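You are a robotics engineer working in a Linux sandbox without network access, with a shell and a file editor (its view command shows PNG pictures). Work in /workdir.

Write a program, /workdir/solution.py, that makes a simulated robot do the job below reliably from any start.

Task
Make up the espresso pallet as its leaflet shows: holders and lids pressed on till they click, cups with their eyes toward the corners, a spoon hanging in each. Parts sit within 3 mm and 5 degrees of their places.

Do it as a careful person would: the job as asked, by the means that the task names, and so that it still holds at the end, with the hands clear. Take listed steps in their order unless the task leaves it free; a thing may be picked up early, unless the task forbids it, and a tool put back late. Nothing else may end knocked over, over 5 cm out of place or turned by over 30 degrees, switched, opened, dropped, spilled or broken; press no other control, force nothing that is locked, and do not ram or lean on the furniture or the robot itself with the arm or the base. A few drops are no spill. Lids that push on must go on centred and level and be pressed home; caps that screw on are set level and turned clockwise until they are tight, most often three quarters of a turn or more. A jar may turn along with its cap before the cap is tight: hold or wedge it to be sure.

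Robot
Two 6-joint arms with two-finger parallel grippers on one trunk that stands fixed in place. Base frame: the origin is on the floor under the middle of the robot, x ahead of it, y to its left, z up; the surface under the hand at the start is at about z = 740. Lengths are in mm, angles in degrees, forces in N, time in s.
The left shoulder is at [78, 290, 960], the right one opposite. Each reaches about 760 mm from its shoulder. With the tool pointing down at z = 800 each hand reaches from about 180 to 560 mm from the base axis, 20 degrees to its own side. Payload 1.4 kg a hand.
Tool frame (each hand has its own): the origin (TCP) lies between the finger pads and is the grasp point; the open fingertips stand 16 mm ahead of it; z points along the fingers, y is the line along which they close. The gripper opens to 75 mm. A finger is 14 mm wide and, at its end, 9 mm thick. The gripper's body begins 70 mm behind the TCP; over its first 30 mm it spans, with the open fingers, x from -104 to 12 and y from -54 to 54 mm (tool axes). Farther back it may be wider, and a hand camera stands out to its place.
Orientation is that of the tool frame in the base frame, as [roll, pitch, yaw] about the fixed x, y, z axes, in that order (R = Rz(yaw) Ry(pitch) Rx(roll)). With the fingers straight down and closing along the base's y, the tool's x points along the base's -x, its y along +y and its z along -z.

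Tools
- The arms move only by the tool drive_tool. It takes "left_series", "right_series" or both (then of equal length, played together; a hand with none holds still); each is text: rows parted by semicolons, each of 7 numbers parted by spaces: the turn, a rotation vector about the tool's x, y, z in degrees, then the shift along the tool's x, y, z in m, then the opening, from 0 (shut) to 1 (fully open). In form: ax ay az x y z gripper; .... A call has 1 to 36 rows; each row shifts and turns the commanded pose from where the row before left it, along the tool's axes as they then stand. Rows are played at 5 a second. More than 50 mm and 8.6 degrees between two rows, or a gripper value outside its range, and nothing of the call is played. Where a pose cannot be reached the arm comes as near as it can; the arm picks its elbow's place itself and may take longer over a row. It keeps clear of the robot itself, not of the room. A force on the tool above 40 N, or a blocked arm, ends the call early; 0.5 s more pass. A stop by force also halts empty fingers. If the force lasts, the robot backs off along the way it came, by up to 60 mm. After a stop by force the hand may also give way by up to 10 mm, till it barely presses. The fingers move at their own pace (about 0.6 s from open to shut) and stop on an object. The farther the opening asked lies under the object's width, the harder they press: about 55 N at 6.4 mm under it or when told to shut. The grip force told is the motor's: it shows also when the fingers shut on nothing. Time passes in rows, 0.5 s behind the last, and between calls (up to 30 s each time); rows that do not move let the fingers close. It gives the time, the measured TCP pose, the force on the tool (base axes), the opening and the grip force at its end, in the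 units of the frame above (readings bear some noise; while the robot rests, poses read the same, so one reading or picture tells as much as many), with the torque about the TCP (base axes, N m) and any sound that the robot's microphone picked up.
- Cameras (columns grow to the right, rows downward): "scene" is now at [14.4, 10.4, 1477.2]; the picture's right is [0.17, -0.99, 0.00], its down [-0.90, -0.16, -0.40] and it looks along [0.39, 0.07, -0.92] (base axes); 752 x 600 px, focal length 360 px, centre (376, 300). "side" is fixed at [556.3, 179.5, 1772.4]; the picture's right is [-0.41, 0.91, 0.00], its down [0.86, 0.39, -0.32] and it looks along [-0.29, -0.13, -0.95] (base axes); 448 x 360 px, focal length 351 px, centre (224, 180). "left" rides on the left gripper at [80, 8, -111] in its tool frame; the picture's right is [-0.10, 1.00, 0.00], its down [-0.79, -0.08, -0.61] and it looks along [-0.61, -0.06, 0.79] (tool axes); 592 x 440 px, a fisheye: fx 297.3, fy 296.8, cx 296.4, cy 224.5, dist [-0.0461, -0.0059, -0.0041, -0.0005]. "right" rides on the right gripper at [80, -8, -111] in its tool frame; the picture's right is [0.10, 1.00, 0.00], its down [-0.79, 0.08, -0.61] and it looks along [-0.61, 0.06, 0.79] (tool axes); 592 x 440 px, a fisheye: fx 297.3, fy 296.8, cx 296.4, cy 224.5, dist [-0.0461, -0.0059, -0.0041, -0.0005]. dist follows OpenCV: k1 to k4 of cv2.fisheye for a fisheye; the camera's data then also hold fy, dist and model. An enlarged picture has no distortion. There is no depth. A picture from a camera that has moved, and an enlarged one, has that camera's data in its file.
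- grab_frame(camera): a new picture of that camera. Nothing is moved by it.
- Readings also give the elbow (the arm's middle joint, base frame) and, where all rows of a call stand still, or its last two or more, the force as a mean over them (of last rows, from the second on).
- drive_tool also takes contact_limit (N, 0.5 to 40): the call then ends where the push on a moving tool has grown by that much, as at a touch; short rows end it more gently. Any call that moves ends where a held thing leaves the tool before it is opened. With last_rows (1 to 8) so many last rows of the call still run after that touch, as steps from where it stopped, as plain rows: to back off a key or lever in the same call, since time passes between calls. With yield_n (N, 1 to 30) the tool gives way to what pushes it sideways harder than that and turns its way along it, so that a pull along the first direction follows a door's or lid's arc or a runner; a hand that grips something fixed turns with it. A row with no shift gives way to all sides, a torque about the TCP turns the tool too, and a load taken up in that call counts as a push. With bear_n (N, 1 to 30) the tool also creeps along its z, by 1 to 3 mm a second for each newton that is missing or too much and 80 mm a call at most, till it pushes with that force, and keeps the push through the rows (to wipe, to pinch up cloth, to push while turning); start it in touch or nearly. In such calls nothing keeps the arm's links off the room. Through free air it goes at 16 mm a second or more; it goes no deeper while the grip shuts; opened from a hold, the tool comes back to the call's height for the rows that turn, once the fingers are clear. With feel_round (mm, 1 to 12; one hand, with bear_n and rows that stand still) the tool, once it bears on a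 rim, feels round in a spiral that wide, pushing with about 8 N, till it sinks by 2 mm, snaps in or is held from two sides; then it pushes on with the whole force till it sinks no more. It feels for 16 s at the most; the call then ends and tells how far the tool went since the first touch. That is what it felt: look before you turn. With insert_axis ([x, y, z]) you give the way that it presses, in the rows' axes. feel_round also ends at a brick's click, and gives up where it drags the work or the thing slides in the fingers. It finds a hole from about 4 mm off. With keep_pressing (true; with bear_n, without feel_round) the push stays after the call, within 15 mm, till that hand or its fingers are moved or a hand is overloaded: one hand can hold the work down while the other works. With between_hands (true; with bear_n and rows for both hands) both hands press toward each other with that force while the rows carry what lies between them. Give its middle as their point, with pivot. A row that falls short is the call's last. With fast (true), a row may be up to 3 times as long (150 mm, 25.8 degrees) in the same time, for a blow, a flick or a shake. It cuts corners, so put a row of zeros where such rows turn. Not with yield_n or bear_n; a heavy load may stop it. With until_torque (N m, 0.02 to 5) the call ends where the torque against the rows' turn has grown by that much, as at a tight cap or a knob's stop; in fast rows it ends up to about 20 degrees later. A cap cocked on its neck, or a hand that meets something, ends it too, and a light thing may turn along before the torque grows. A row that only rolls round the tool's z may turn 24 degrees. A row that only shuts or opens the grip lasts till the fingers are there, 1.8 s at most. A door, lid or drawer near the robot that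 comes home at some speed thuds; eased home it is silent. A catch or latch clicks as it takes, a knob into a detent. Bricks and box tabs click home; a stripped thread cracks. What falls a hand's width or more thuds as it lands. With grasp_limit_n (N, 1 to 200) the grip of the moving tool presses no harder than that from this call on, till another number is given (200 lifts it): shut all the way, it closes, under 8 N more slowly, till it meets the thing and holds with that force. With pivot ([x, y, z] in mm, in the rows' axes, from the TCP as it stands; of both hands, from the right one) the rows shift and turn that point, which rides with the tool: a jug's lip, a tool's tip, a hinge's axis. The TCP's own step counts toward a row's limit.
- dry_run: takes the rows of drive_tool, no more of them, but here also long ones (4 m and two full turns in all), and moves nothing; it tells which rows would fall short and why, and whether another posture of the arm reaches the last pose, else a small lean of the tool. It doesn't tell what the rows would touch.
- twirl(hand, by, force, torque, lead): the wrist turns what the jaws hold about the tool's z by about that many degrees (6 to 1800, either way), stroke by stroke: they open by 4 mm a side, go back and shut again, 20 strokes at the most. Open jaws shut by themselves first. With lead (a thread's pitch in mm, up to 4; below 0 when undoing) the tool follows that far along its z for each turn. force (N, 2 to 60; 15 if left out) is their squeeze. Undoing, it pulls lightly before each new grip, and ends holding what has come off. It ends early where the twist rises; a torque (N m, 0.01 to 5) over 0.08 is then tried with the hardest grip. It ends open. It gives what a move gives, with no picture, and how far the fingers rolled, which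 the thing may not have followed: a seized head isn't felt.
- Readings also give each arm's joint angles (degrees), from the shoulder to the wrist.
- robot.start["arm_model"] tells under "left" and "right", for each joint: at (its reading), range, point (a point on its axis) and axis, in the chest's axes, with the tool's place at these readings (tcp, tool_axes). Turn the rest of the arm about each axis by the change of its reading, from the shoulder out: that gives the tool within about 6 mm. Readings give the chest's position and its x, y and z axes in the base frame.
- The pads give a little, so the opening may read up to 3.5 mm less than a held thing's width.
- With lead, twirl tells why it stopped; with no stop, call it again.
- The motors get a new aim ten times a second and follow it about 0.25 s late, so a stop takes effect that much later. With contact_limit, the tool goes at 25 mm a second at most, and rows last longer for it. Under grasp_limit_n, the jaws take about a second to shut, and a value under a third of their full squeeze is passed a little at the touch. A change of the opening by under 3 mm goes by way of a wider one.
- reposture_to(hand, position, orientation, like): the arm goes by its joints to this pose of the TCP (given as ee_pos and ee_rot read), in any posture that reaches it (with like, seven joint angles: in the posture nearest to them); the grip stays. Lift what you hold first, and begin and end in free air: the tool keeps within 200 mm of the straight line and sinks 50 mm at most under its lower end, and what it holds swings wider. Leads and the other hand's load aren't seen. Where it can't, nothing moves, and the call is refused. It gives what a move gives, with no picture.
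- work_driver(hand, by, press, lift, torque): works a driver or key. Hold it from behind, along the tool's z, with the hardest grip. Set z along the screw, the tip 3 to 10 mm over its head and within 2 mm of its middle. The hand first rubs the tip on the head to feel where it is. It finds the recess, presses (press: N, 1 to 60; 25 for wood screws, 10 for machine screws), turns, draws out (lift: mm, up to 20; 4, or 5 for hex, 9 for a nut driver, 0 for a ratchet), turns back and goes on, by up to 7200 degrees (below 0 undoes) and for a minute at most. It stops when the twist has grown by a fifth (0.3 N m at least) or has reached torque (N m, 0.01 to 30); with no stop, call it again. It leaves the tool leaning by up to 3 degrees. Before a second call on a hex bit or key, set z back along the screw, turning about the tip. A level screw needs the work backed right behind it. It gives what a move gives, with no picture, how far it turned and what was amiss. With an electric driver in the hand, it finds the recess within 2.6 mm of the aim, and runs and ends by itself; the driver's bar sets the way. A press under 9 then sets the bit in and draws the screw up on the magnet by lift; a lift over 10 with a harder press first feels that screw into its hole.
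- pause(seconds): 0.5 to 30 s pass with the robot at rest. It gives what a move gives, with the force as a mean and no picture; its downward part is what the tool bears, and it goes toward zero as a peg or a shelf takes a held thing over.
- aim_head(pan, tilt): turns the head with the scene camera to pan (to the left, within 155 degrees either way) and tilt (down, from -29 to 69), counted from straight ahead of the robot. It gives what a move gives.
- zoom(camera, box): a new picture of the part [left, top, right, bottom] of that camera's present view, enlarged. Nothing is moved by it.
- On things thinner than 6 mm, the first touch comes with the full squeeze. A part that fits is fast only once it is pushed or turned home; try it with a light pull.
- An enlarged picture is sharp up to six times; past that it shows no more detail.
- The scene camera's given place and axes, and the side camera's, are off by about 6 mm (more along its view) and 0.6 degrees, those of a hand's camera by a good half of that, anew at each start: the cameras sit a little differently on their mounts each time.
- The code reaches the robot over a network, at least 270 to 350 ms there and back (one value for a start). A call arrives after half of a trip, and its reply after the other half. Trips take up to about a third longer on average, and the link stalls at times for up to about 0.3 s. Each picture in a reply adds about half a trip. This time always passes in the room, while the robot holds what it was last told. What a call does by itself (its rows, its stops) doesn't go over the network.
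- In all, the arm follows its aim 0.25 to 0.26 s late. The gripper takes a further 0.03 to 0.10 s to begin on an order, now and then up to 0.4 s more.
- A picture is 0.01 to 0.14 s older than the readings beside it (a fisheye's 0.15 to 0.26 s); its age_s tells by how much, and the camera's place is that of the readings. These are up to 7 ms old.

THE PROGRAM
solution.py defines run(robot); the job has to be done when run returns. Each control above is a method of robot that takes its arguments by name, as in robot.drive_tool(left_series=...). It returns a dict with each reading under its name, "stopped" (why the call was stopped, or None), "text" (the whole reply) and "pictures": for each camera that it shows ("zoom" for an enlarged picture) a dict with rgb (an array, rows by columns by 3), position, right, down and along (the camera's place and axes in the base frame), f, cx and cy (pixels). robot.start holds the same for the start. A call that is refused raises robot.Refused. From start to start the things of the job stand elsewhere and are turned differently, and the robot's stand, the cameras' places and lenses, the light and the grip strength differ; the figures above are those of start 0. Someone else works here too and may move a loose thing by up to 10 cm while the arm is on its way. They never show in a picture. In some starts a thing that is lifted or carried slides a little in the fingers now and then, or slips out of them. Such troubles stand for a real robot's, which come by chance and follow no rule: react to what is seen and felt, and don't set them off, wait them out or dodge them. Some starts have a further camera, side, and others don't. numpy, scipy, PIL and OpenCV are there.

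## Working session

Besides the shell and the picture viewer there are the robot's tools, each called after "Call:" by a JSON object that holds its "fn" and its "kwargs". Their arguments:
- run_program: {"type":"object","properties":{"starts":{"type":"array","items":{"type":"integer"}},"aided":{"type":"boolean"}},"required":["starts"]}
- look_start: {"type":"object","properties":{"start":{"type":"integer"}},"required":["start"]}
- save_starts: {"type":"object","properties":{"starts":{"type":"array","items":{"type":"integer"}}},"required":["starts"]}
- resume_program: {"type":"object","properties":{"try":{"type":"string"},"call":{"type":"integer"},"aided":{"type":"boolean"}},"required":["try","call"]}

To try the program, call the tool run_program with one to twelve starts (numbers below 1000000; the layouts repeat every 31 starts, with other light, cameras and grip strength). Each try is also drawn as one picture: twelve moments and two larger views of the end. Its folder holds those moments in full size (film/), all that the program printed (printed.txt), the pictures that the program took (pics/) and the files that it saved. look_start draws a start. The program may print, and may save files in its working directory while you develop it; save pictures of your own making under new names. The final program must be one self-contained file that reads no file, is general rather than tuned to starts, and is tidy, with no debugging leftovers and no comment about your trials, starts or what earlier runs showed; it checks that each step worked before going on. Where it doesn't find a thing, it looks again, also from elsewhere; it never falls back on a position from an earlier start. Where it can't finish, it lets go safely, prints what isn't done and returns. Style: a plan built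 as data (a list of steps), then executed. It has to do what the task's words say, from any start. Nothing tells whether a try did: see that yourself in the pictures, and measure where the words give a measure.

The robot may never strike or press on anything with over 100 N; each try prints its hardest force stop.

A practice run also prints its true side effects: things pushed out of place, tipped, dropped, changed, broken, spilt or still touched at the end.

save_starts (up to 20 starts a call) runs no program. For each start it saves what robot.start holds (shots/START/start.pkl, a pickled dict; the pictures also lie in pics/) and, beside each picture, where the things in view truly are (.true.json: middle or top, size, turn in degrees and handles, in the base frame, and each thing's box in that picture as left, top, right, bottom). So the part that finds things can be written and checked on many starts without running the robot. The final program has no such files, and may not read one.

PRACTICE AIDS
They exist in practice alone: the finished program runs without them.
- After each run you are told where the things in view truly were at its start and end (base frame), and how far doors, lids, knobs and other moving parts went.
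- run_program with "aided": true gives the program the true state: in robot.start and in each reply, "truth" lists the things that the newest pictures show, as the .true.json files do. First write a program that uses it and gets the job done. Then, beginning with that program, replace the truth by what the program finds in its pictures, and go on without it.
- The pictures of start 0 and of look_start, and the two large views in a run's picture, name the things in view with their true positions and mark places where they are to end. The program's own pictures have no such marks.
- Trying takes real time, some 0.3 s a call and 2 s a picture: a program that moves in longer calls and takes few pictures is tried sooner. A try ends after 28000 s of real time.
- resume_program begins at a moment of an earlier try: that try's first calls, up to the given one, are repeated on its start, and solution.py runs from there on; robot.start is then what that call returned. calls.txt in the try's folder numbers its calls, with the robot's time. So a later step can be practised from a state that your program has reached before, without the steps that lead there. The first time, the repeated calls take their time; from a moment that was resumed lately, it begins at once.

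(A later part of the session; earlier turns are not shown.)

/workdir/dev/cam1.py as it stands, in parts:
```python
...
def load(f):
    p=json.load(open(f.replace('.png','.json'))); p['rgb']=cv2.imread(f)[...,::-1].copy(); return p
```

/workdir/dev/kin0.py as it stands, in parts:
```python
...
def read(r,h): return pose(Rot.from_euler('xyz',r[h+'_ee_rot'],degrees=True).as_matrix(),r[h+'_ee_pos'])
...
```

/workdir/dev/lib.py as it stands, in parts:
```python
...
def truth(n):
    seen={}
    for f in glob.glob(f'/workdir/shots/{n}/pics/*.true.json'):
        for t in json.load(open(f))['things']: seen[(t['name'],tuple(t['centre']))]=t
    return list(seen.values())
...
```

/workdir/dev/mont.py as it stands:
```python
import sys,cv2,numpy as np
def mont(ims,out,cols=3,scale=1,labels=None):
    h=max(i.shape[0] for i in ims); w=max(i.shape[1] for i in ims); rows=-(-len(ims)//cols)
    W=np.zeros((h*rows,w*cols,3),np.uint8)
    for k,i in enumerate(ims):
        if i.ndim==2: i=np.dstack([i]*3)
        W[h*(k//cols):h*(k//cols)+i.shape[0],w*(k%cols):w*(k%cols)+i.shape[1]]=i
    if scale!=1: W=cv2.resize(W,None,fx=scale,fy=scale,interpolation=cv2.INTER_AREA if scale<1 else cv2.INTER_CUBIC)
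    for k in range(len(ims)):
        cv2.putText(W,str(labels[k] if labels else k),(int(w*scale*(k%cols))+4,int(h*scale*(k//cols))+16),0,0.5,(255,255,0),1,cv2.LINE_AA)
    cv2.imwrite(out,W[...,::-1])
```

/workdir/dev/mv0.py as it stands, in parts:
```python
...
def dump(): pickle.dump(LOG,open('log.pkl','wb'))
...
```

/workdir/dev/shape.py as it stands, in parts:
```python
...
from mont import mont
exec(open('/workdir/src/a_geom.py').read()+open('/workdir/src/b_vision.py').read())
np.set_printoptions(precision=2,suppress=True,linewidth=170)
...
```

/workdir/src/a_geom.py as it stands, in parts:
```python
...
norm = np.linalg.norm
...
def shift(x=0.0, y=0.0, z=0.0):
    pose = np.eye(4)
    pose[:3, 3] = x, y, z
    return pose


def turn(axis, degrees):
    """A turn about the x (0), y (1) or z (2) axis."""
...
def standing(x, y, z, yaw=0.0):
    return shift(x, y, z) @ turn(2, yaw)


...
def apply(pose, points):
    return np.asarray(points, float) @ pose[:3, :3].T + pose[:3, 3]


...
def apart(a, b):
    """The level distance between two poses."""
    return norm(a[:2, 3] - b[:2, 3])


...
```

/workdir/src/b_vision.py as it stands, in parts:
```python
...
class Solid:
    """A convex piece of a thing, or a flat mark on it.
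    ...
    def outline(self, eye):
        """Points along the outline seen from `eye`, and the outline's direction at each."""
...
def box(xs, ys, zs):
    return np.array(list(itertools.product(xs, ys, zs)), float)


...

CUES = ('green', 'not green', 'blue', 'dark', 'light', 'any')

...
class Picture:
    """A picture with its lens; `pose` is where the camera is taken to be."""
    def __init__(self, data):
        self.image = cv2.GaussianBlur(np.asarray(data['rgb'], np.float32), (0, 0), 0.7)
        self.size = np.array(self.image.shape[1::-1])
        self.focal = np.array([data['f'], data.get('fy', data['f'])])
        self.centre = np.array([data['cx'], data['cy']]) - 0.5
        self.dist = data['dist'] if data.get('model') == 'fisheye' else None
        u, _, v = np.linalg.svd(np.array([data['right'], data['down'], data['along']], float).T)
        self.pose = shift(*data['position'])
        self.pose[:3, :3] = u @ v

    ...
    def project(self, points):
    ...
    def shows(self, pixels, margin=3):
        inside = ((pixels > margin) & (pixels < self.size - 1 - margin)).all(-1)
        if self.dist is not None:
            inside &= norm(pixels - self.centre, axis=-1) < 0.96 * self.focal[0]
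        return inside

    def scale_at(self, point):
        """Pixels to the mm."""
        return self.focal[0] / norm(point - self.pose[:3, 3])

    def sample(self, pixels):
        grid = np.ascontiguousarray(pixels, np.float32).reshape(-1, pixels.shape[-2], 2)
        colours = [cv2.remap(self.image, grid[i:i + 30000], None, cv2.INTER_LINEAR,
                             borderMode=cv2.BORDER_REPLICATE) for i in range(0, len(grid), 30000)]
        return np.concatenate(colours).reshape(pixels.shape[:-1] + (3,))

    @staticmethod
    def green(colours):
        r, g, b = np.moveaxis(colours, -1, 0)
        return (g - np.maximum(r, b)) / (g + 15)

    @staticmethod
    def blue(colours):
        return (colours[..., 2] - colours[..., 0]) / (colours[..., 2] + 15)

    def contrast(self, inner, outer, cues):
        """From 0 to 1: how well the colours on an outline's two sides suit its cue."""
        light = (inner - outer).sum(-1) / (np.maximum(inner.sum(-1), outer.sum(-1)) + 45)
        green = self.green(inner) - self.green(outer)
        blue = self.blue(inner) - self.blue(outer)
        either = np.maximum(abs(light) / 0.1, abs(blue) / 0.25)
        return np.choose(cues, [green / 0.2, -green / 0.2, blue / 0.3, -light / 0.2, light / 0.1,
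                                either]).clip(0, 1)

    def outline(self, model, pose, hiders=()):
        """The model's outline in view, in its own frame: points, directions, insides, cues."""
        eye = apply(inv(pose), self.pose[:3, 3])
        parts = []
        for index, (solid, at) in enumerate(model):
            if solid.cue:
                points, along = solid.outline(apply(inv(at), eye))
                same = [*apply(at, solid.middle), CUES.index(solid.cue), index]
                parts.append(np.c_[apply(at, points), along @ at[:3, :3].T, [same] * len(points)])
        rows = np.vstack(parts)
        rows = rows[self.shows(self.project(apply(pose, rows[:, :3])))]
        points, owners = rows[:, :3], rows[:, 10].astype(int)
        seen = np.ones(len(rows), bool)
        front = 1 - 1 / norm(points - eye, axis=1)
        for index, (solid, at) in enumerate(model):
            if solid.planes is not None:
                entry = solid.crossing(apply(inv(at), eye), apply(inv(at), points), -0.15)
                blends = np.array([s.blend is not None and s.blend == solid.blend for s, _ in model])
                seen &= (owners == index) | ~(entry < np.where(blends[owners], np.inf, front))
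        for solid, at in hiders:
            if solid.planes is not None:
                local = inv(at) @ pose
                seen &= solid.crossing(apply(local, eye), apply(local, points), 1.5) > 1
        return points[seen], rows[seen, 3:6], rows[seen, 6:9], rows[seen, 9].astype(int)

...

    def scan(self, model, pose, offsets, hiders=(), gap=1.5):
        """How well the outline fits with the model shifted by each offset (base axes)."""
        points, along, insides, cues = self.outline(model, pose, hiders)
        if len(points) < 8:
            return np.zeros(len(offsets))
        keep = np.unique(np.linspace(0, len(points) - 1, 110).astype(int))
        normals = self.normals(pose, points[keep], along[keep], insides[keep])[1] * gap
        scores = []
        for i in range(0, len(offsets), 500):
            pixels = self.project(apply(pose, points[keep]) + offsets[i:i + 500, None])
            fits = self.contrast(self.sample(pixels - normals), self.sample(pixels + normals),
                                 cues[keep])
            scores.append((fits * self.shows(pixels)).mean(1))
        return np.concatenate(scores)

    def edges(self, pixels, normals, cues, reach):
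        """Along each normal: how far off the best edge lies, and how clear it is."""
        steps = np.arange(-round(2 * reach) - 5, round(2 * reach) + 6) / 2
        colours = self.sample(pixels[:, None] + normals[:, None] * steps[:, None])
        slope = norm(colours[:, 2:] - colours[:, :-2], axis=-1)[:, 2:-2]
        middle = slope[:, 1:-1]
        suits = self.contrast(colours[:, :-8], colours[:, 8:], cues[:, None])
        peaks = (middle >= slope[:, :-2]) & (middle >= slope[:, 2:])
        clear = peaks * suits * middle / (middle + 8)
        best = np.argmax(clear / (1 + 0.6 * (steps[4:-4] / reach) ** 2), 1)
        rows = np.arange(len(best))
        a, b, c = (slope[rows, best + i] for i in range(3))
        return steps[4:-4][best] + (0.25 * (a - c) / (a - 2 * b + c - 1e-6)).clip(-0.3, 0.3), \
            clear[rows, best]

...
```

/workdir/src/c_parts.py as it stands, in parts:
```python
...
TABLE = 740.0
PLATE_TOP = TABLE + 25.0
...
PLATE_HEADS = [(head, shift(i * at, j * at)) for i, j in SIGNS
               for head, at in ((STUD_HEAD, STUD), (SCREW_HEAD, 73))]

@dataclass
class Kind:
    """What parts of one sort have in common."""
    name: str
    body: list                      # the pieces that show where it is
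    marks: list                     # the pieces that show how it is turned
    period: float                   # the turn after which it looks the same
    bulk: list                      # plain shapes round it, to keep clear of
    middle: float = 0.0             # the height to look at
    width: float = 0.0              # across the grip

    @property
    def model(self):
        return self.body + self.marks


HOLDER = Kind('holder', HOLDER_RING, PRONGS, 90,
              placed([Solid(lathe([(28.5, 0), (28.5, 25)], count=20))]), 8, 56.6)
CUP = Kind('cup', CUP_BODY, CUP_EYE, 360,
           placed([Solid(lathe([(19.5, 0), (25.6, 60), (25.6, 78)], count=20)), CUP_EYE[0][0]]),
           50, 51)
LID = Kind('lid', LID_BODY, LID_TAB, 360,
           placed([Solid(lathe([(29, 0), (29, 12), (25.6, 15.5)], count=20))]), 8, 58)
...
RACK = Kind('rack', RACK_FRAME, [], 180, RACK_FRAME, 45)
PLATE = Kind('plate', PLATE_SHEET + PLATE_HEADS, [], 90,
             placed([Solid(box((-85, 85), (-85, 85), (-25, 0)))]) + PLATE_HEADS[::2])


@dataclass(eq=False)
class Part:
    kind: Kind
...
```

View /workdir/pics/m.png

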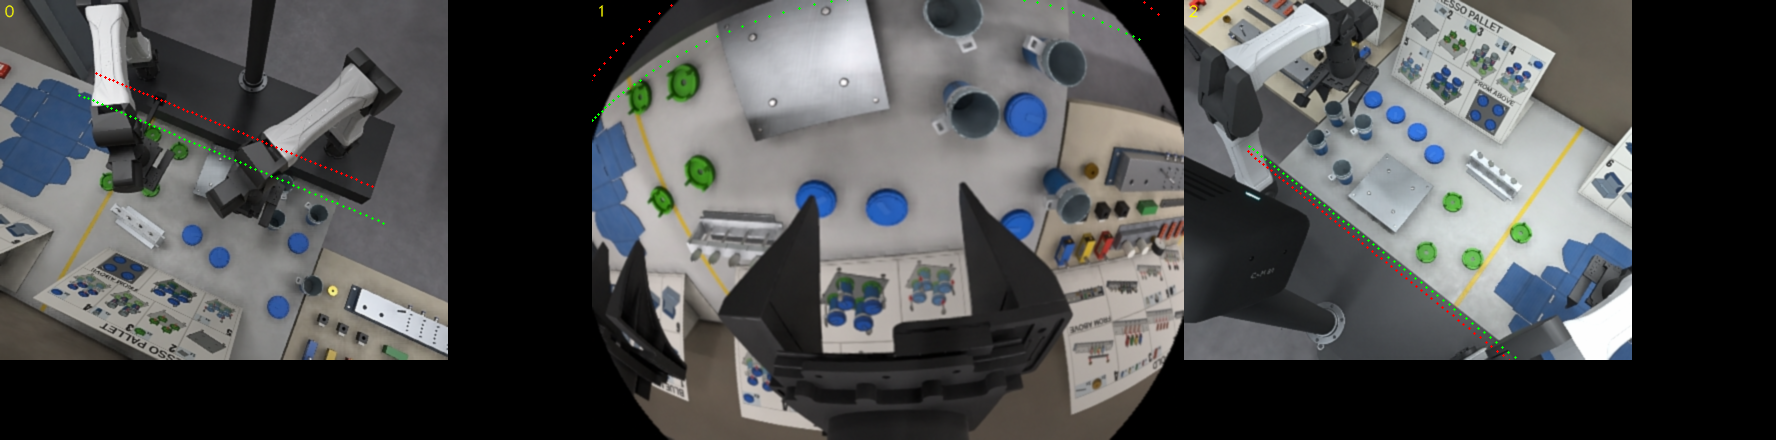

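```bash
cd /workdir; cat > dev/body.py <<'EOF'
exec(open('/workdir/dev/lib.py').read())
from scipy.optimize import differential_evolution
log=pickle.load(open('/workdir/runs/008_start0/dry.pkl','rb'))
ok=np.array(['every' in l[2] for l in log]); T=np.array([l[0] for l in log]); Q=np.array([l[1] for l in log])
def at(p): return T[:,:3,:3]@np.array(p,float)+T[:,:3,3]
def dist(p,x1=150,z1=860):
    W=at(p)
    return norm(np.c_[np.maximum(W[:,0]-x1,0),np.maximum(W[:,2]-z1,0)],axis=1)
def dsh(p):
    W=at(p); return norm(np.c_[W[:,0]-60,W[:,1]-300,np.maximum(W[:,2]-960,0)],axis=1)
def marg(v):
    r1,r2,r3,s1,s2,s3,za=v
    pts=[(0,0,0),(-44,0,-85),(-44,0,za)]
    return np.minimum.reduce([dist(p)-r for p,r in zip(pts,v[:3])]+[dsh(p)-r for p,r in zip(pts,v[3:6])])
def cost(v):
    m=marg(v); return np.log1p(np.maximum(0,-m[ok])).sum()+2*np.log1p(np.maximum(0,m[~ok])).sum()
r=differential_evolution(cost,[(0,60),(20,160),(20,200),(0,220),(0,220),(0,220),(-200,-100)],seed=0,maxiter=300,tol=1e-4)
m=marg(r.x); print(r.x,r.fun,np.sort(m[ok])[:22],np.sort(m[~ok])[-12:])
for k in list(np.argsort(np.where(ok,1e9,-m))[:6])+list(np.argsort(np.where(ok,m,1e9))[:6]): print(ok[k],m[k].round(),T[k,:3,3],Q[k].round())
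EOF
python3 dev/body.py
```

```text
[  17.97   90.39  114.71   48.98  137.93  167.82 -154.28] 48.39153638127543 [-11.66 -10.93  -5.54  -5.01  -3.13  -3.1   -1.72  -1.07  -1.06  -0.47   0.     0.01   0.47   1.33   1.42   1.97   2.14   2.15   2.29   2.3    2.88   3.2 ] [-1.53 -0.68 -0.   -0.   -0.    3.76  5.46 11.64 12.74 13.31 15.49 18.59]
False 19.0 [ 184.76 -149.89  871.33] [ 65.  41.  78.  58.  76. 104.]
False 15.0 [181.28 -16.13 871.88] [64. 29. 94. 60. 88. 31.]
False 13.0 [ 193.89 -145.61  864.15] [ 71.  22. 115.  -1.  82.  -8.]
False 13.0 [ 255.28 -103.67  792.29] [ 66.  39.  96.  24. 102.  29.]
False 12.0 [200.8  177.21 861.59] [ 42. -14. 143.  49.  76. -82.]
False 5.0 [205.7  -69.73 838.25] [ 69.  26. 105.  29.  93.   7.]
True -12.0 [ 232.95 -138.15  843.23] [  74.   47.   70.   63.   90. -103.]
True -11.0 [186.88 195.31 889.62] [ 55. -38. 152.  47. 117.  52.]
True -6.0 [224.78 -18.91 818.5 ] [ 71.  25. 114.  34. 122.  77.]
True -5.0 [209.87  -8.64 847.02] [ 76.   9. 134.  10. 126.  49.]
True -3.0 [181.92 134.98 812.71] [ 46.  11. 135.  37.  88.  31.]
True -3.0 [156.15 150.56 874.36] [ 36. -27. 151.  45.  54. -73.]
```

```bash
cd /workdir; cat runs/008_start0/pics/004_zoom.json; echo; cat runs/008_start0/pics/003_scene.json; echo; cat runs/007_start8/pics/005_zoom.json; python3 - <<'EOF'
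exec(open('/workdir/dev/lib.py').read())
import os
os.makedirs('/workdir/mosaic',exist_ok=True)
for n in range(12):
    d=f'/workdir/runs/008_start{n}/pics/'
    sf=sorted(glob.glob(d+'*_scene.png'))[-1]; S=json.load(open(sf.replace('.png','.json'))); im=cv2.imread(sf)
    M=cv2.resize(im,None,fx=6,fy=6,interpolation=cv2.INTER_CUBIC)
    for f in sorted(glob.glob(d+'*_zoom.png')):
        Z=json.load(open(f.replace('.png','.json'))); z=cv2.imread(f); s=6*S['f']/Z['f']
        A=np.array([[s,0,6*S['cx']-.5-s*(Z['cx']-.5)],[0,s,6*S['cy']-.5-s*(Z['cy']-.5)]])
        cv2.warpAffine(z,A,M.shape[1::-1],M,cv2.INTER_LINEAR,cv2.BORDER_TRANSPARENT)
    cv2.imwrite(f'/workdir/mosaic/{n}.jpg',M,[cv2.IMWRITE_JPEG_QUALITY,97]); json.dump(S,open(f'/workdir/mosaic/{n}.json','w')); cv2.imwrite(f'/workdir/mosaic/{n}_scene.png',im)
EOF
```

```text
{"position": [351.7, -321.6, 911.0], "right": [-0.1458, 0.9887, -0.0329], "down": [0.4709, 0.0985, 0.8766], "along": [0.87, 0.1123, -0.48], "f": 1116.9, "cx": 277.2, "cy": 735.0, "age_s": 0.239}cat: runs/008_start0/pics/004_zoom.json: No such file or directory
cat: runs/008_start0/pics/003_scene.json: No such file or directory
```

```bash
cd /workdir; ls runs/008_start0/pics | head -16 | tr '\n' ' '; cat $(ls runs/008_start0/pics/*zoom.json | head -1); cat $(ls runs/008_start0/pics/*scene.json | tail -1); ls -la mosaic | head -5; cat runs/008_start0/calls.txt | head -5
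```

```text
000_left.json 000_left.png 000_right.json 000_right.png 000_scene.json 000_scene.png 000_side.json 000_side.png 004_scene.json 004_scene.png 005_zoom.json 005_zoom.png 006_zoom.json 006_zoom.png 007_zoom.json 007_zoom.png {"position": [14.4, 10.4, 1477.2], "right": [0.1698, -0.9855, 0.0], "down": [-0.903, -0.1556, -0.4005], "along": [0.3947, 0.068, -0.9163], "f": 2160.8, "cx": 1879.0, "cy": 1380.0, "age_s": 0.026}{"position": [14.4, 10.4, 1477.2], "right": [0.1698, -0.9855, 0.0], "down": [-0.903, -0.1556, -0.4005], "along": [0.3947, 0.068, -0.9163], "f": 360.1, "cx": 376.0, "cy": 300.0, "age_s": 0.021}total 43000
drwxr-xr-x 2 agent agent    4096 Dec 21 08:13 .
drwxr-xr-x 9 agent agent    4096 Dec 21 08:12 ..
-rw-r--r-- 1 agent agent 2977205 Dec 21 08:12 0.jpg
-rw-r--r-- 1 agent agent     192 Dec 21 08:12 0.json
1 2.8 s drive_tool
2 7.1 s drive_tool
3 7.4 s grab_frame
4 8.0 s zoom
5 8.6 s zoom
```

```bash
cd /workdir; python3 - <<'EOF'
import re
p='src/b_vision.py'; s=open(p).read()
old=s[s.index("    def scan(self"):s.index("    def edges(self")]
new='''    def scan(self, model, pose, offsets, hiders=(), gap=1.5, samples=110):
        """How well the outline fits with the model shifted by each offset (base axes)."""
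        points, along, insides, cues = self.outline(model, pose, hiders)
        if len(points) < 8:
            return np.zeros(len(offsets))
        keep = np.unique(np.linspace(0, len(points) - 1, samples).astype(int))
        normals = self.normals(pose, points[keep], along[keep], insides[keep])[1] * gap
        scores = []
        for i in range(0, len(offsets), 500):
            pixels = self.project(apply(pose, points[keep]) + offsets[i:i + 500, None])
            fits = self.contrast(self.sample(pixels - normals), self.sample(pixels + normals),
                                 cues[keep])
            scores.append((fits * self.shows(pixels)).mean(1))
        return np.concatenate(scores) * len(points) / (len(points) + 8)

'''
s=s.replace(old,new)
old=s[s.index("    def contrast(self"):s.index("    def outline(self, model")]
new='''    def contrast(self, inner, outer, cues):
        """From 0 to 1: how well the colours on an outline's two sides suit its cue."""
        inside, outside = inner @ SUM, outer @ SUM
        light = (inside - outside) / (np.maximum(inside, outside) + 45)
        green = self.green(inner) - self.green(outer)
        blue = self.blue(inner) - self.blue(outer)
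        either = np.maximum(abs(light) / 0.1, abs(blue) / 0.25)
        return np.choose(cues, [green / 0.2, blue / 0.3, -light / 0.2, light / 0.1,
                                either]).clip(0, 1)

'''
s=s.replace(old,new).replace("CUES = ('green', 'not green', 'blue', 'dark', 'light', 'any')","def silent(model):\n    \"\"\"The pieces as things in the way, with no outline of their own.\"\"\"\n    return [(Solid(solid.points), at) for solid, at in model if solid.planes is not None]\n\n\nCUES = ('green', 'blue', 'dark', 'light', 'any')\nSUM = np.ones(3, np.float32)")
open(p,'w').write(s)
p='src/c_parts.py'; s=open(p).read()
s=s.replace('''    @property
    def model(self):
        return self.body + self.marks
''','''    def __post_init__(self):
        self.model = self.body + self.marks
        self.marks_alone = silent(self.body) + self.marks
''').replace("@dataclass\nclass Kind","@dataclass(eq=False)\nclass Kind")
open(p,'w').write(s)
EOF
cat > src/e_find.py <<'EOF'
# ---------------------------------------------------------------- finding things in pictures

def grid(reach, step):
    ticks = np.arange(-round(reach / step), round(reach / step) + 1) * step
    return box(ticks, ticks, (0,))


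def best_shift(picture, model, guess, reach, hiders=()):
    """The guess, shifted level by up to `reach` to where the outline fits best."""
    step = max(1.0, reach / 12)
    offsets = grid(reach, step)
    scores = picture.scan(model, guess, offsets, hiders,
                          max(1.5, 0.8 * step * picture.scale_at(guess[:3, 3])))
    return shift(*offsets[np.argmax(scores - 0.02 * norm(offsets, axis=1) / reach)]) @ guess


def best_turn(picture, kind, pose, span, hiders=()):
    """The pose, turned by up to `span` to where the marks fit best, and how well they do."""
    poses = [pose @ turn(2, angle) for angle in np.arange(-span, span, 3.0)]
    gap = max(1.5, 0.8 * picture.scale_at(pose[:3, 3]))
    scores = [picture.scan(kind.marks_alone, p, np.zeros((1, 3)), hiders, gap)[0] for p in poses]
    return poses[int(np.argmax(scores))], max(scores)


def candidates(picture, kind, middle, reach, hiders=()):
    """Places on the table round `middle` that may hold a part of this kind, best first."""
    step = 2.0 / picture.scale_at(middle)
    offsets = grid(60, step)
    found = []
    for tile in middle + grid(reach, 120):
        spot = np.r_[tile[:2], kind.foot]
        if norm(tile - middle) < reach + 60 and picture.shows(picture.project(spot)):
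            for yaw in [0] if kind.marks else np.arange(0, kind.period, 7.5):
                scores = picture.scan(kind.body, standing(*spot, yaw), offsets, hiders, 1.5, 48)
                field = scores.reshape(round(len(scores) ** 0.5), -1)
                peaks = (field == cv2.dilate(field, np.ones((7, 7)))).ravel() & (scores > 0.3)
                found += [(scores[i], standing(*spot + offsets[i], yaw)) for i in np.flatnonzero(peaks)]
    kept = []
    for score, pose in sorted(found, key=lambda item: -item[0])[:300]:
        if all(apart(pose, other) > 30 for _, other in kept):
            kept.append((score, pose))
    return kept
EOF
python3 - <<'EOF'
p='/workdir/src/c_parts.py'; s=open(p).read()
s=s.replace("    width: float = 0.0              # across the grip\n","    width: float = 0.0              # across the grip\n    foot: float = TABLE             # the height of its frame when it stands on the table\n")
s=s.replace("+ PLATE_HEADS[::2])","+ PLATE_HEADS[::2],\n             foot=PLATE_TOP)")
open(p,'w').write(s)
EOF
cat >> dev/lib.py <<'EOF'
class Mosaic:
    def __init__(s,n):
        s.start=pickle.load(open(f'/workdir/shots/{n}/start.pkl','rb')); s.S=json.load(open(f'/workdir/mosaic/{n}.json')); s.M=cv2.imread(f'/workdir/mosaic/{n}.jpg')[...,::-1].copy(); s.im=cv2.imread(f'/workdir/mosaic/{n}_scene.png')[...,::-1].copy(); s.calls=0
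    def grab_frame(s,camera): s.calls+=1; return {'pictures':{'scene':dict(s.S,rgb=s.im)}}
    def zoom(s,camera,box):
        s.calls+=1; l,t,r,b=box; k=min(752/(r-l),600/(b-t)); cx=376+k*(s.S['cx']-(l+r)/2); cy=300+k*(s.S['cy']-(t+b)/2); q=k/6
        A=np.array([[q,0,cx-.5-q*(6*s.S['cx']-.5)],[0,q,cy-.5-q*(6*s.S['cy']-.5)]])
        M=s.M if q>0.7 else cv2.GaussianBlur(s.M,(0,0),0.35/q)
        return {'pictures':{'zoom':dict(s.S,f=s.S['f']*k,cx=cx,cy=cy,rgb=cv2.warpAffine(M,A,(752,600)))}}
EOF
cat > dev/sv1.py <<'EOF'
exec(open('/workdir/dev/lib.py').read())
for n in range(12):
    F=Mosaic(n); P=Picture(F.grab_frame('scene')['pictures']['scene']); tr=truth(n)
    mid=np.array([420,60,740.]); out=f'{n}'
    for kind,nm in ((HOLDER,'holder'),(LID,'lid'),(CUP,'espresso cup'),(PLATE,'plate'),(RACK,'spoon')):
        t0=time.process_time(); c=candidates(P,kind,mid,420); T=np.array([t['centre'][:2] for t in tr if nm in t['name']])
        if kind is RACK: T=T.mean(0)[None]
        out+=f'\n   {kind.name} {time.process_time()-t0:.1f}s '+' '.join(f"{s:.2f}{'*' if norm(T-p[:2,3],axis=1).min()<22 else ''}" for s,p in c[:8])
    print(out)
EOF
python3 dev/sv1.py
```

```text
0
   holder 0.6s 0.92* 0.92* 0.90* 0.65* 0.57 0.49 0.49 0.43
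   lid 0.7s 0.92* 0.92* 0.92 0.92* 0.62 0.60 0.59 0.53
   cup 0.9s 0.87* 0.86* 0.75* 0.72* 0.70 0.69 0.66 0.64
   plate 13.6s 0.83 0.81 0.80 0.80 0.80 0.78 0.78 0.77
   rack 17.9s 0.79 0.76* 0.75 0.74 0.73 0.72 0.72 0.72
1
   holder 0.4s 0.92* 0.92* 0.91* 0.91* 0.61 0.60 0.46 0.44
   lid 0.5s 0.93* 0.92* 0.92 0.92* 0.58 0.52 0.51 0.45
   cup 0.8s 0.88* 0.83* 0.80* 0.79* 0.72 0.72 0.68 0.66
   plate 9.5s 0.79 0.78 0.77* 0.77 0.75 0.75 0.75 0.75
   rack 15.2s 0.77* 0.74 0.70 0.69 0.69 0.68 0.68 0.68
2
   holder 0.3s 0.92* 0.92* 0.92* 0.91* 0.67 0.59 0.57 0.37
   lid 0.4s 0.93* 0.93* 0.92 0.90 0.62 0.53 0.52 0.51
   cup 0.7s 0.92* 0.91* 0.86 0.84* 0.72 0.71 0.68 0.68
   plate 11.3s 0.84 0.83 0.81 0.81 0.80* 0.80 0.78 0.77
   rack 11.4s 0.85* 0.75 0.74 0.72 0.72 0.72 0.71 0.71
3
   holder 0.3s 0.92* 0.92* 0.92* 0.92* 0.60 0.57 0.50 0.44
   lid 0.4s 0.92* 0.92* 0.92 0.92* 0.62 0.61 0.54 0.53
   cup 0.5s 0.90* 0.88* 0.87 0.87 0.73 0.71 0.68 0.67
   plate 9.7s 0.83* 0.81 0.80 0.80 0.80 0.79 0.79 0.78
   rack 16.0s 0.78* 0.77 0.75 0.73 0.73 0.72 0.72 0.71
4
   holder 0.4s 0.92* 0.92* 0.92* 0.91* 0.65 0.60 0.53 0.46
   lid 0.5s 0.92* 0.92 0.92* 0.84* 0.62 0.62 0.53 0.53
   cup 0.6s 0.90* 0.89* 0.85* 0.78* 0.73 0.72 0.70 0.70
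   plate 7.5s 0.87* 0.82 0.82 0.81 0.81 0.79 0.77 0.76
   rack 11.0s 0.92* 0.75 0.75 0.73 0.73 0.72 0.72 0.71
5
   holder 0.5s 0.92* 0.92* 0.92* 0.92* 0.64 0.46 0.38 0.38
   lid 0.6s 0.92* 0.92* 0.92* 0.92 0.57 0.54 0.51 0.50
   cup 0.8s 0.87* 0.87* 0.86* 0.80* 0.79 0.77 0.71 0.70
   plate 10.9s 0.85* 0.84 0.82 0.80 0.79 0.77 0.77 0.77
   rack 17.5s 0.80* 0.74 0.74 0.72 0.71 0.71 0.71 0.71
6
   holder 0.6s 0.92* 0.92* 0.92* 0.91* 0.56 0.54 0.47 0.46
   lid 0.7s 0.93* 0.92* 0.92 0.92* 0.61 0.61 0.58 0.57
   cup 0.9s 0.90* 0.88* 0.88* 0.87* 0.70 0.69 0.67 0.66
   plate 12.2s 0.81 0.80 0.78 0.78 0.77 0.77 0.75 0.75
   rack 13.5s 0.78* 0.75 0.74 0.71 0.70 0.70 0.70 0.70
7
   holder 0.5s 0.92* 0.92* 0.92* 0.91* 0.63 0.58 0.48 0.42
   lid 0.5s 0.92* 0.92 0.92* 0.92* 0.63 0.63 0.61 0.60
   cup 0.7s 0.91* 0.87* 0.84* 0.82* 0.76 0.66 0.66 0.66
   plate 10.6s 0.81 0.81* 0.81 0.80 0.80 0.78 0.78 0.78
   rack 11.4s 0.83* 0.77 0.75 0.75 0.74 0.74 0.73 0.72
8
   holder 0.4s 0.92* 0.92* 0.92* 0.91* 0.61 0.57 0.50 0.41
   lid 0.4s 0.93 0.92* 0.92* 0.92* 0.64 0.60 0.60 0.59
   cup 0.5s 0.89* 0.88* 0.87* 0.85* 0.71 0.70 0.70 0.68
   plate 10.0s 0.82 0.81* 0.80 0.78 0.78 0.78 0.78 0.78
   rack 16.4s 0.75 0.75* 0.75 0.74 0.74 0.72 0.72 0.72
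9
   holder 0.5s 0.92* 0.92* 0.92* 0.91* 0.59 0.53 0.44 0.43
   lid 0.6s 0.93* 0.92* 0.92 0.92* 0.60 0.59 0.54 0.51
   cup 1.0s 0.92* 0.89* 0.86* 0.83* 0.71 0.69 0.66 0.66
   plate 10.3s 0.80* 0.79 0.78 0.78 0.78 0.78 0.78 0.77
   rack 17.0s 0.80* 0.77 0.74 0.74 0.73 0.73 0.72 0.72
10
   holder 0.3s 0.92* 0.92* 0.91* 0.88* 0.64 0.63 0.51 0.43
   lid 0.4s 0.93* 0.93* 0.92 0.92* 0.61 0.55 0.53 0.48
   cup 0.5s 0.90* 0.89* 0.88* 0.82* 0.72 0.69 0.68 0.66
   plate 8.2s 0.81 0.80 0.80* 0.80 0.79 0.79 0.79 0.78
   rack 11.1s 0.88* 0.79 0.78 0.76 0.75 0.73 0.73 0.73
11
   holder 0.3s 0.92* 0.92* 0.92* 0.91* 0.62 0.61 0.54 0.45
   lid 0.4s 0.93* 0.92 0.92* 0.92* 0.61 0.56 0.55 0.52
   cup 0.5s 0.90* 0.88* 0.87* 0.86* 0.72 0.70 0.68 0.66
   plate 10.0s 0.83 0.81 0.81 0.81 0.81 0.80 0.79 0.79
   rack 12.8s 0.84* 0.76 0.74 0.74 0.73 0.72 0.70 0.70
```

```bash
cd /workdir; python3 - <<'EOF'
p='src/b_vision.py'; s=open(p).read()
old=s[s.index("    def scan(self"):s.index("    def edges(self")]
new='''    def grain(self, blur):
        """The edges' direction at each pixel, as cosine and sine of twice its angle."""
        if blur not in self.grains:
            level = np.log(self.image + 15)
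            gx, gy = (cv2.Sobel(level, -1, i, 1 - i) / 8 for i in (1, 0))
            sums = np.dstack([(gx * gx - gy * gy) @ SUM, 2 * gx * gy @ SUM, (gx * gx + gy * gy) @ SUM])
            sums = cv2.GaussianBlur(sums, (0, 0), blur)
            self.grains[blur] = sums[..., :2] / (sums[..., 2:] + 0.0015 / blur)
        return self.grains[blur]

    def scan(self, model, pose, offsets, hiders=(), gap=1.5, samples=110):
        """How well the outline fits with the model shifted by each offset (base axes)."""
        points, along, insides, cues = self.outline(model, pose, hiders)
        if len(points) < 8:
            return np.zeros(len(offsets))
        keep = np.unique(np.linspace(0, len(points) - 1, samples).astype(int))
        normals = self.normals(pose, points[keep], along[keep], insides[keep])[1]
        plain = cues[keep] == CUES.index('any')
        x, y = normals[plain].T
        scores = np.zeros(len(offsets))
        for i in range(0, len(offsets), 500):
            pixels = self.project(apply(pose, points[keep]) + offsets[i:i + 500, None])
            fits = np.zeros(pixels.shape[:2])
            if plain.any():
                grain = sample(self.grain(round(gap * 1.5) / 2), pixels[:, plain])
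                fits[:, plain] = grain[..., 0] * (x * x - y * y) + grain[..., 1] * 2 * x * y
            if not plain.all():
                sides = [sample(self.image, (pixels + k * normals)[:, ~plain]) for k in (-gap, gap)]
                fits[:, ~plain] = self.contrast(*sides, cues[keep][~plain])
            scores[i:i + 500] = (fits * self.shows(pixels)).mean(1)
        return scores * len(points) / (len(points) + 8)

'''
s=s.replace(old,new)
old=s[s.index("    def sample(self"):s.index("    @staticmethod\n    def green")]
s=s.replace(old,'').replace("self.sample(pixels[:, None]","sample(self.image, pixels[:, None]")
s=s.replace("def silent(model):",'''def sample(image, pixels):
    return cv2.remap(image, np.ascontiguousarray(pixels, np.float32), None, cv2.INTER_LINEAR,
                     borderMode=cv2.BORDER_REPLICATE)


def silent(model):''')
s=s.replace("        self.size = np.array(self.image","        self.grains = {}\n        self.size = np.array(self.image")
s=s.replace('''        inside = ((pixels > margin) & (pixels < self.size - 1 - margin)).all(-1)
''','''        u, v = np.moveaxis(abs(pixels - self.size / 2), -1, 0)
        inside = (u < self.size[0] / 2 - margin) & (v < self.size[1] / 2 - margin)
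''')
open(p,'w').write(s)
EOF
python3 dev/sv1.py | grep -v -e holder -e lid
```

```text
0
   cup 0.9s 0.81* 0.75* 0.69* 0.61 0.61* 0.60 0.60 0.59
   plate 11.1s 0.35 0.33 0.31
   rack 16.0s 0.50* 0.50 0.39 0.38 0.37 0.37 0.37 0.37
1
   cup 0.6s 0.79* 0.75* 0.72* 0.70* 0.66 0.61 0.59 0.57
   plate 9.9s 0.50* 0.39 0.34 0.30 0.30
   rack 18.5s 0.41 0.40* 0.37 0.37 0.36 0.36 0.36 0.35
2
   cup 0.9s 0.85* 0.84* 0.72 0.72* 0.60 0.59 0.59 0.59
   plate 9.9s 0.46* 0.41 0.36 0.36 0.33 0.31 0.31 0.30
   rack 14.4s 0.42 0.41 0.40 0.38 0.37 0.37 0.37 0.36
3
   cup 0.5s 0.81* 0.81* 0.81 0.80 0.64 0.63 0.63 0.59
   plate 6.5s 0.57* 0.41 0.39 0.36 0.33 0.31 0.30
   rack 10.4s 0.46 0.42* 0.42 0.38 0.36 0.36 0.36 0.36
4
   cup 0.4s 0.80* 0.75* 0.73* 0.67 0.67 0.65* 0.61 0.60
   plate 6.3s 0.40* 0.35 0.33
   rack 14.3s 0.49* 0.44 0.41 0.40 0.39 0.38 0.37 0.37
5
   cup 0.7s 0.76* 0.75 0.75* 0.75* 0.70 0.66* 0.64 0.63
   plate 8.0s 0.51* 0.34 0.32 0.31
   rack 12.4s 0.39* 0.39 0.37 0.36 0.35 0.35 0.35 0.34
6
   cup 0.5s 0.81* 0.80* 0.80* 0.71* 0.63 0.59 0.59 0.59
   plate 8.0s 0.47* 0.36 0.33 0.32 0.32 0.31
   rack 15.2s 0.46 0.46 0.46* 0.46 0.45 0.45 0.44 0.44
7
   cup 0.4s 0.80* 0.80* 0.79* 0.71 0.70* 0.60 0.59 0.59
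   plate 6.2s 0.50* 0.42 0.32 0.31
   rack 9.3s 0.44 0.43 0.42* 0.40 0.40 0.39 0.39 0.38
8
   cup 0.5s 0.80* 0.80* 0.79* 0.76* 0.63 0.62 0.62 0.60
   plate 6.5s 0.46* 0.38 0.33 0.32 0.31
   rack 11.3s 0.50 0.47 0.44 0.44 0.43 0.43 0.43* 0.42
9
   cup 0.6s 0.82* 0.81* 0.78* 0.77* 0.63 0.60 0.60 0.60
   plate 6.8s 0.49* 0.40 0.40 0.33 0.31
   rack 13.6s 0.47* 0.44 0.40 0.39 0.39 0.38 0.37 0.36
10
   cup 0.5s 0.81* 0.80* 0.78* 0.73* 0.63 0.60 0.60 0.58
   plate 8.4s 0.48* 0.40 0.34 0.34 0.33 0.33 0.32 0.30
   rack 18.2s 0.53* 0.45 0.42 0.41 0.40 0.39 0.37 0.37
11
   cup 0.8s 0.84* 0.79* 0.77* 0.72* 0.62 0.59 0.58 0.58
   plate 8.2s 0.42* 0.40 0.34 0.33 0.32 0.31 0.30
   rack 12.7s 0.48* 0.45 0.42 0.38 0.37 0.37 0.37 0.37
```

```bash
cd /workdir; cat > dev/lf.py <<'EOF'
exec(open('/workdir/dev/lib.py').read())
# corners of the leaflet read off the montage (offset 90,40; tile 570x400)
C={0:[(233,166),(402,187),(443,45),(231,25)],1:[(763,153),(926,163),(942,32),(757,24)],3:[(214,562),(367,577),(392,446),(210,422)],
   8:[(1353,992),(1497,997),(1512,881),(1343,877)],9:[(203,1358),(363,1371),(386,1231),(190,1217)],11:[(1391,1360),(1529,1372),(1544,1257),(1391,1245)]}
for n,c in C.items():
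    P=Picture(Mosaic(n).grab_frame('scene')['pictures']['scene']); px=np.array(c,float)-[570*(n%3),400*(n//3)]+[90,40]
    def res(v):
        x,y,yaw,w,h,a=v; T=standing(x,y,740,yaw)@turn(1,a)
        return (P.project(apply(T,[(0,w/2,0),(0,-w/2,0),(0,-w/2,h),(0,w/2,h)]))-px).ravel()
    r=least_squares(res,[600,100,0,400,280,30]); print(n,r.x,abs(r.fun).max().round(1))
EOF
python3 dev/lf.py
```

```text
0 [567.15  27.73   1.39 422.45 300.25  30.01] 0.3
1 [727.8  124.42   2.28 447.83 304.68  39.12] 0.2
3 [641.34 145.76   3.7  429.15 315.95  33.58] 3.5
8 [647.14  74.05   3.5  439.13 305.17  33.97] 0.2
9 [641.58 124.28   3.49 405.35 301.24  27.63] 1.1
11 [719.04  38.61   4.93 429.25 310.36  47.24] 2.2
```

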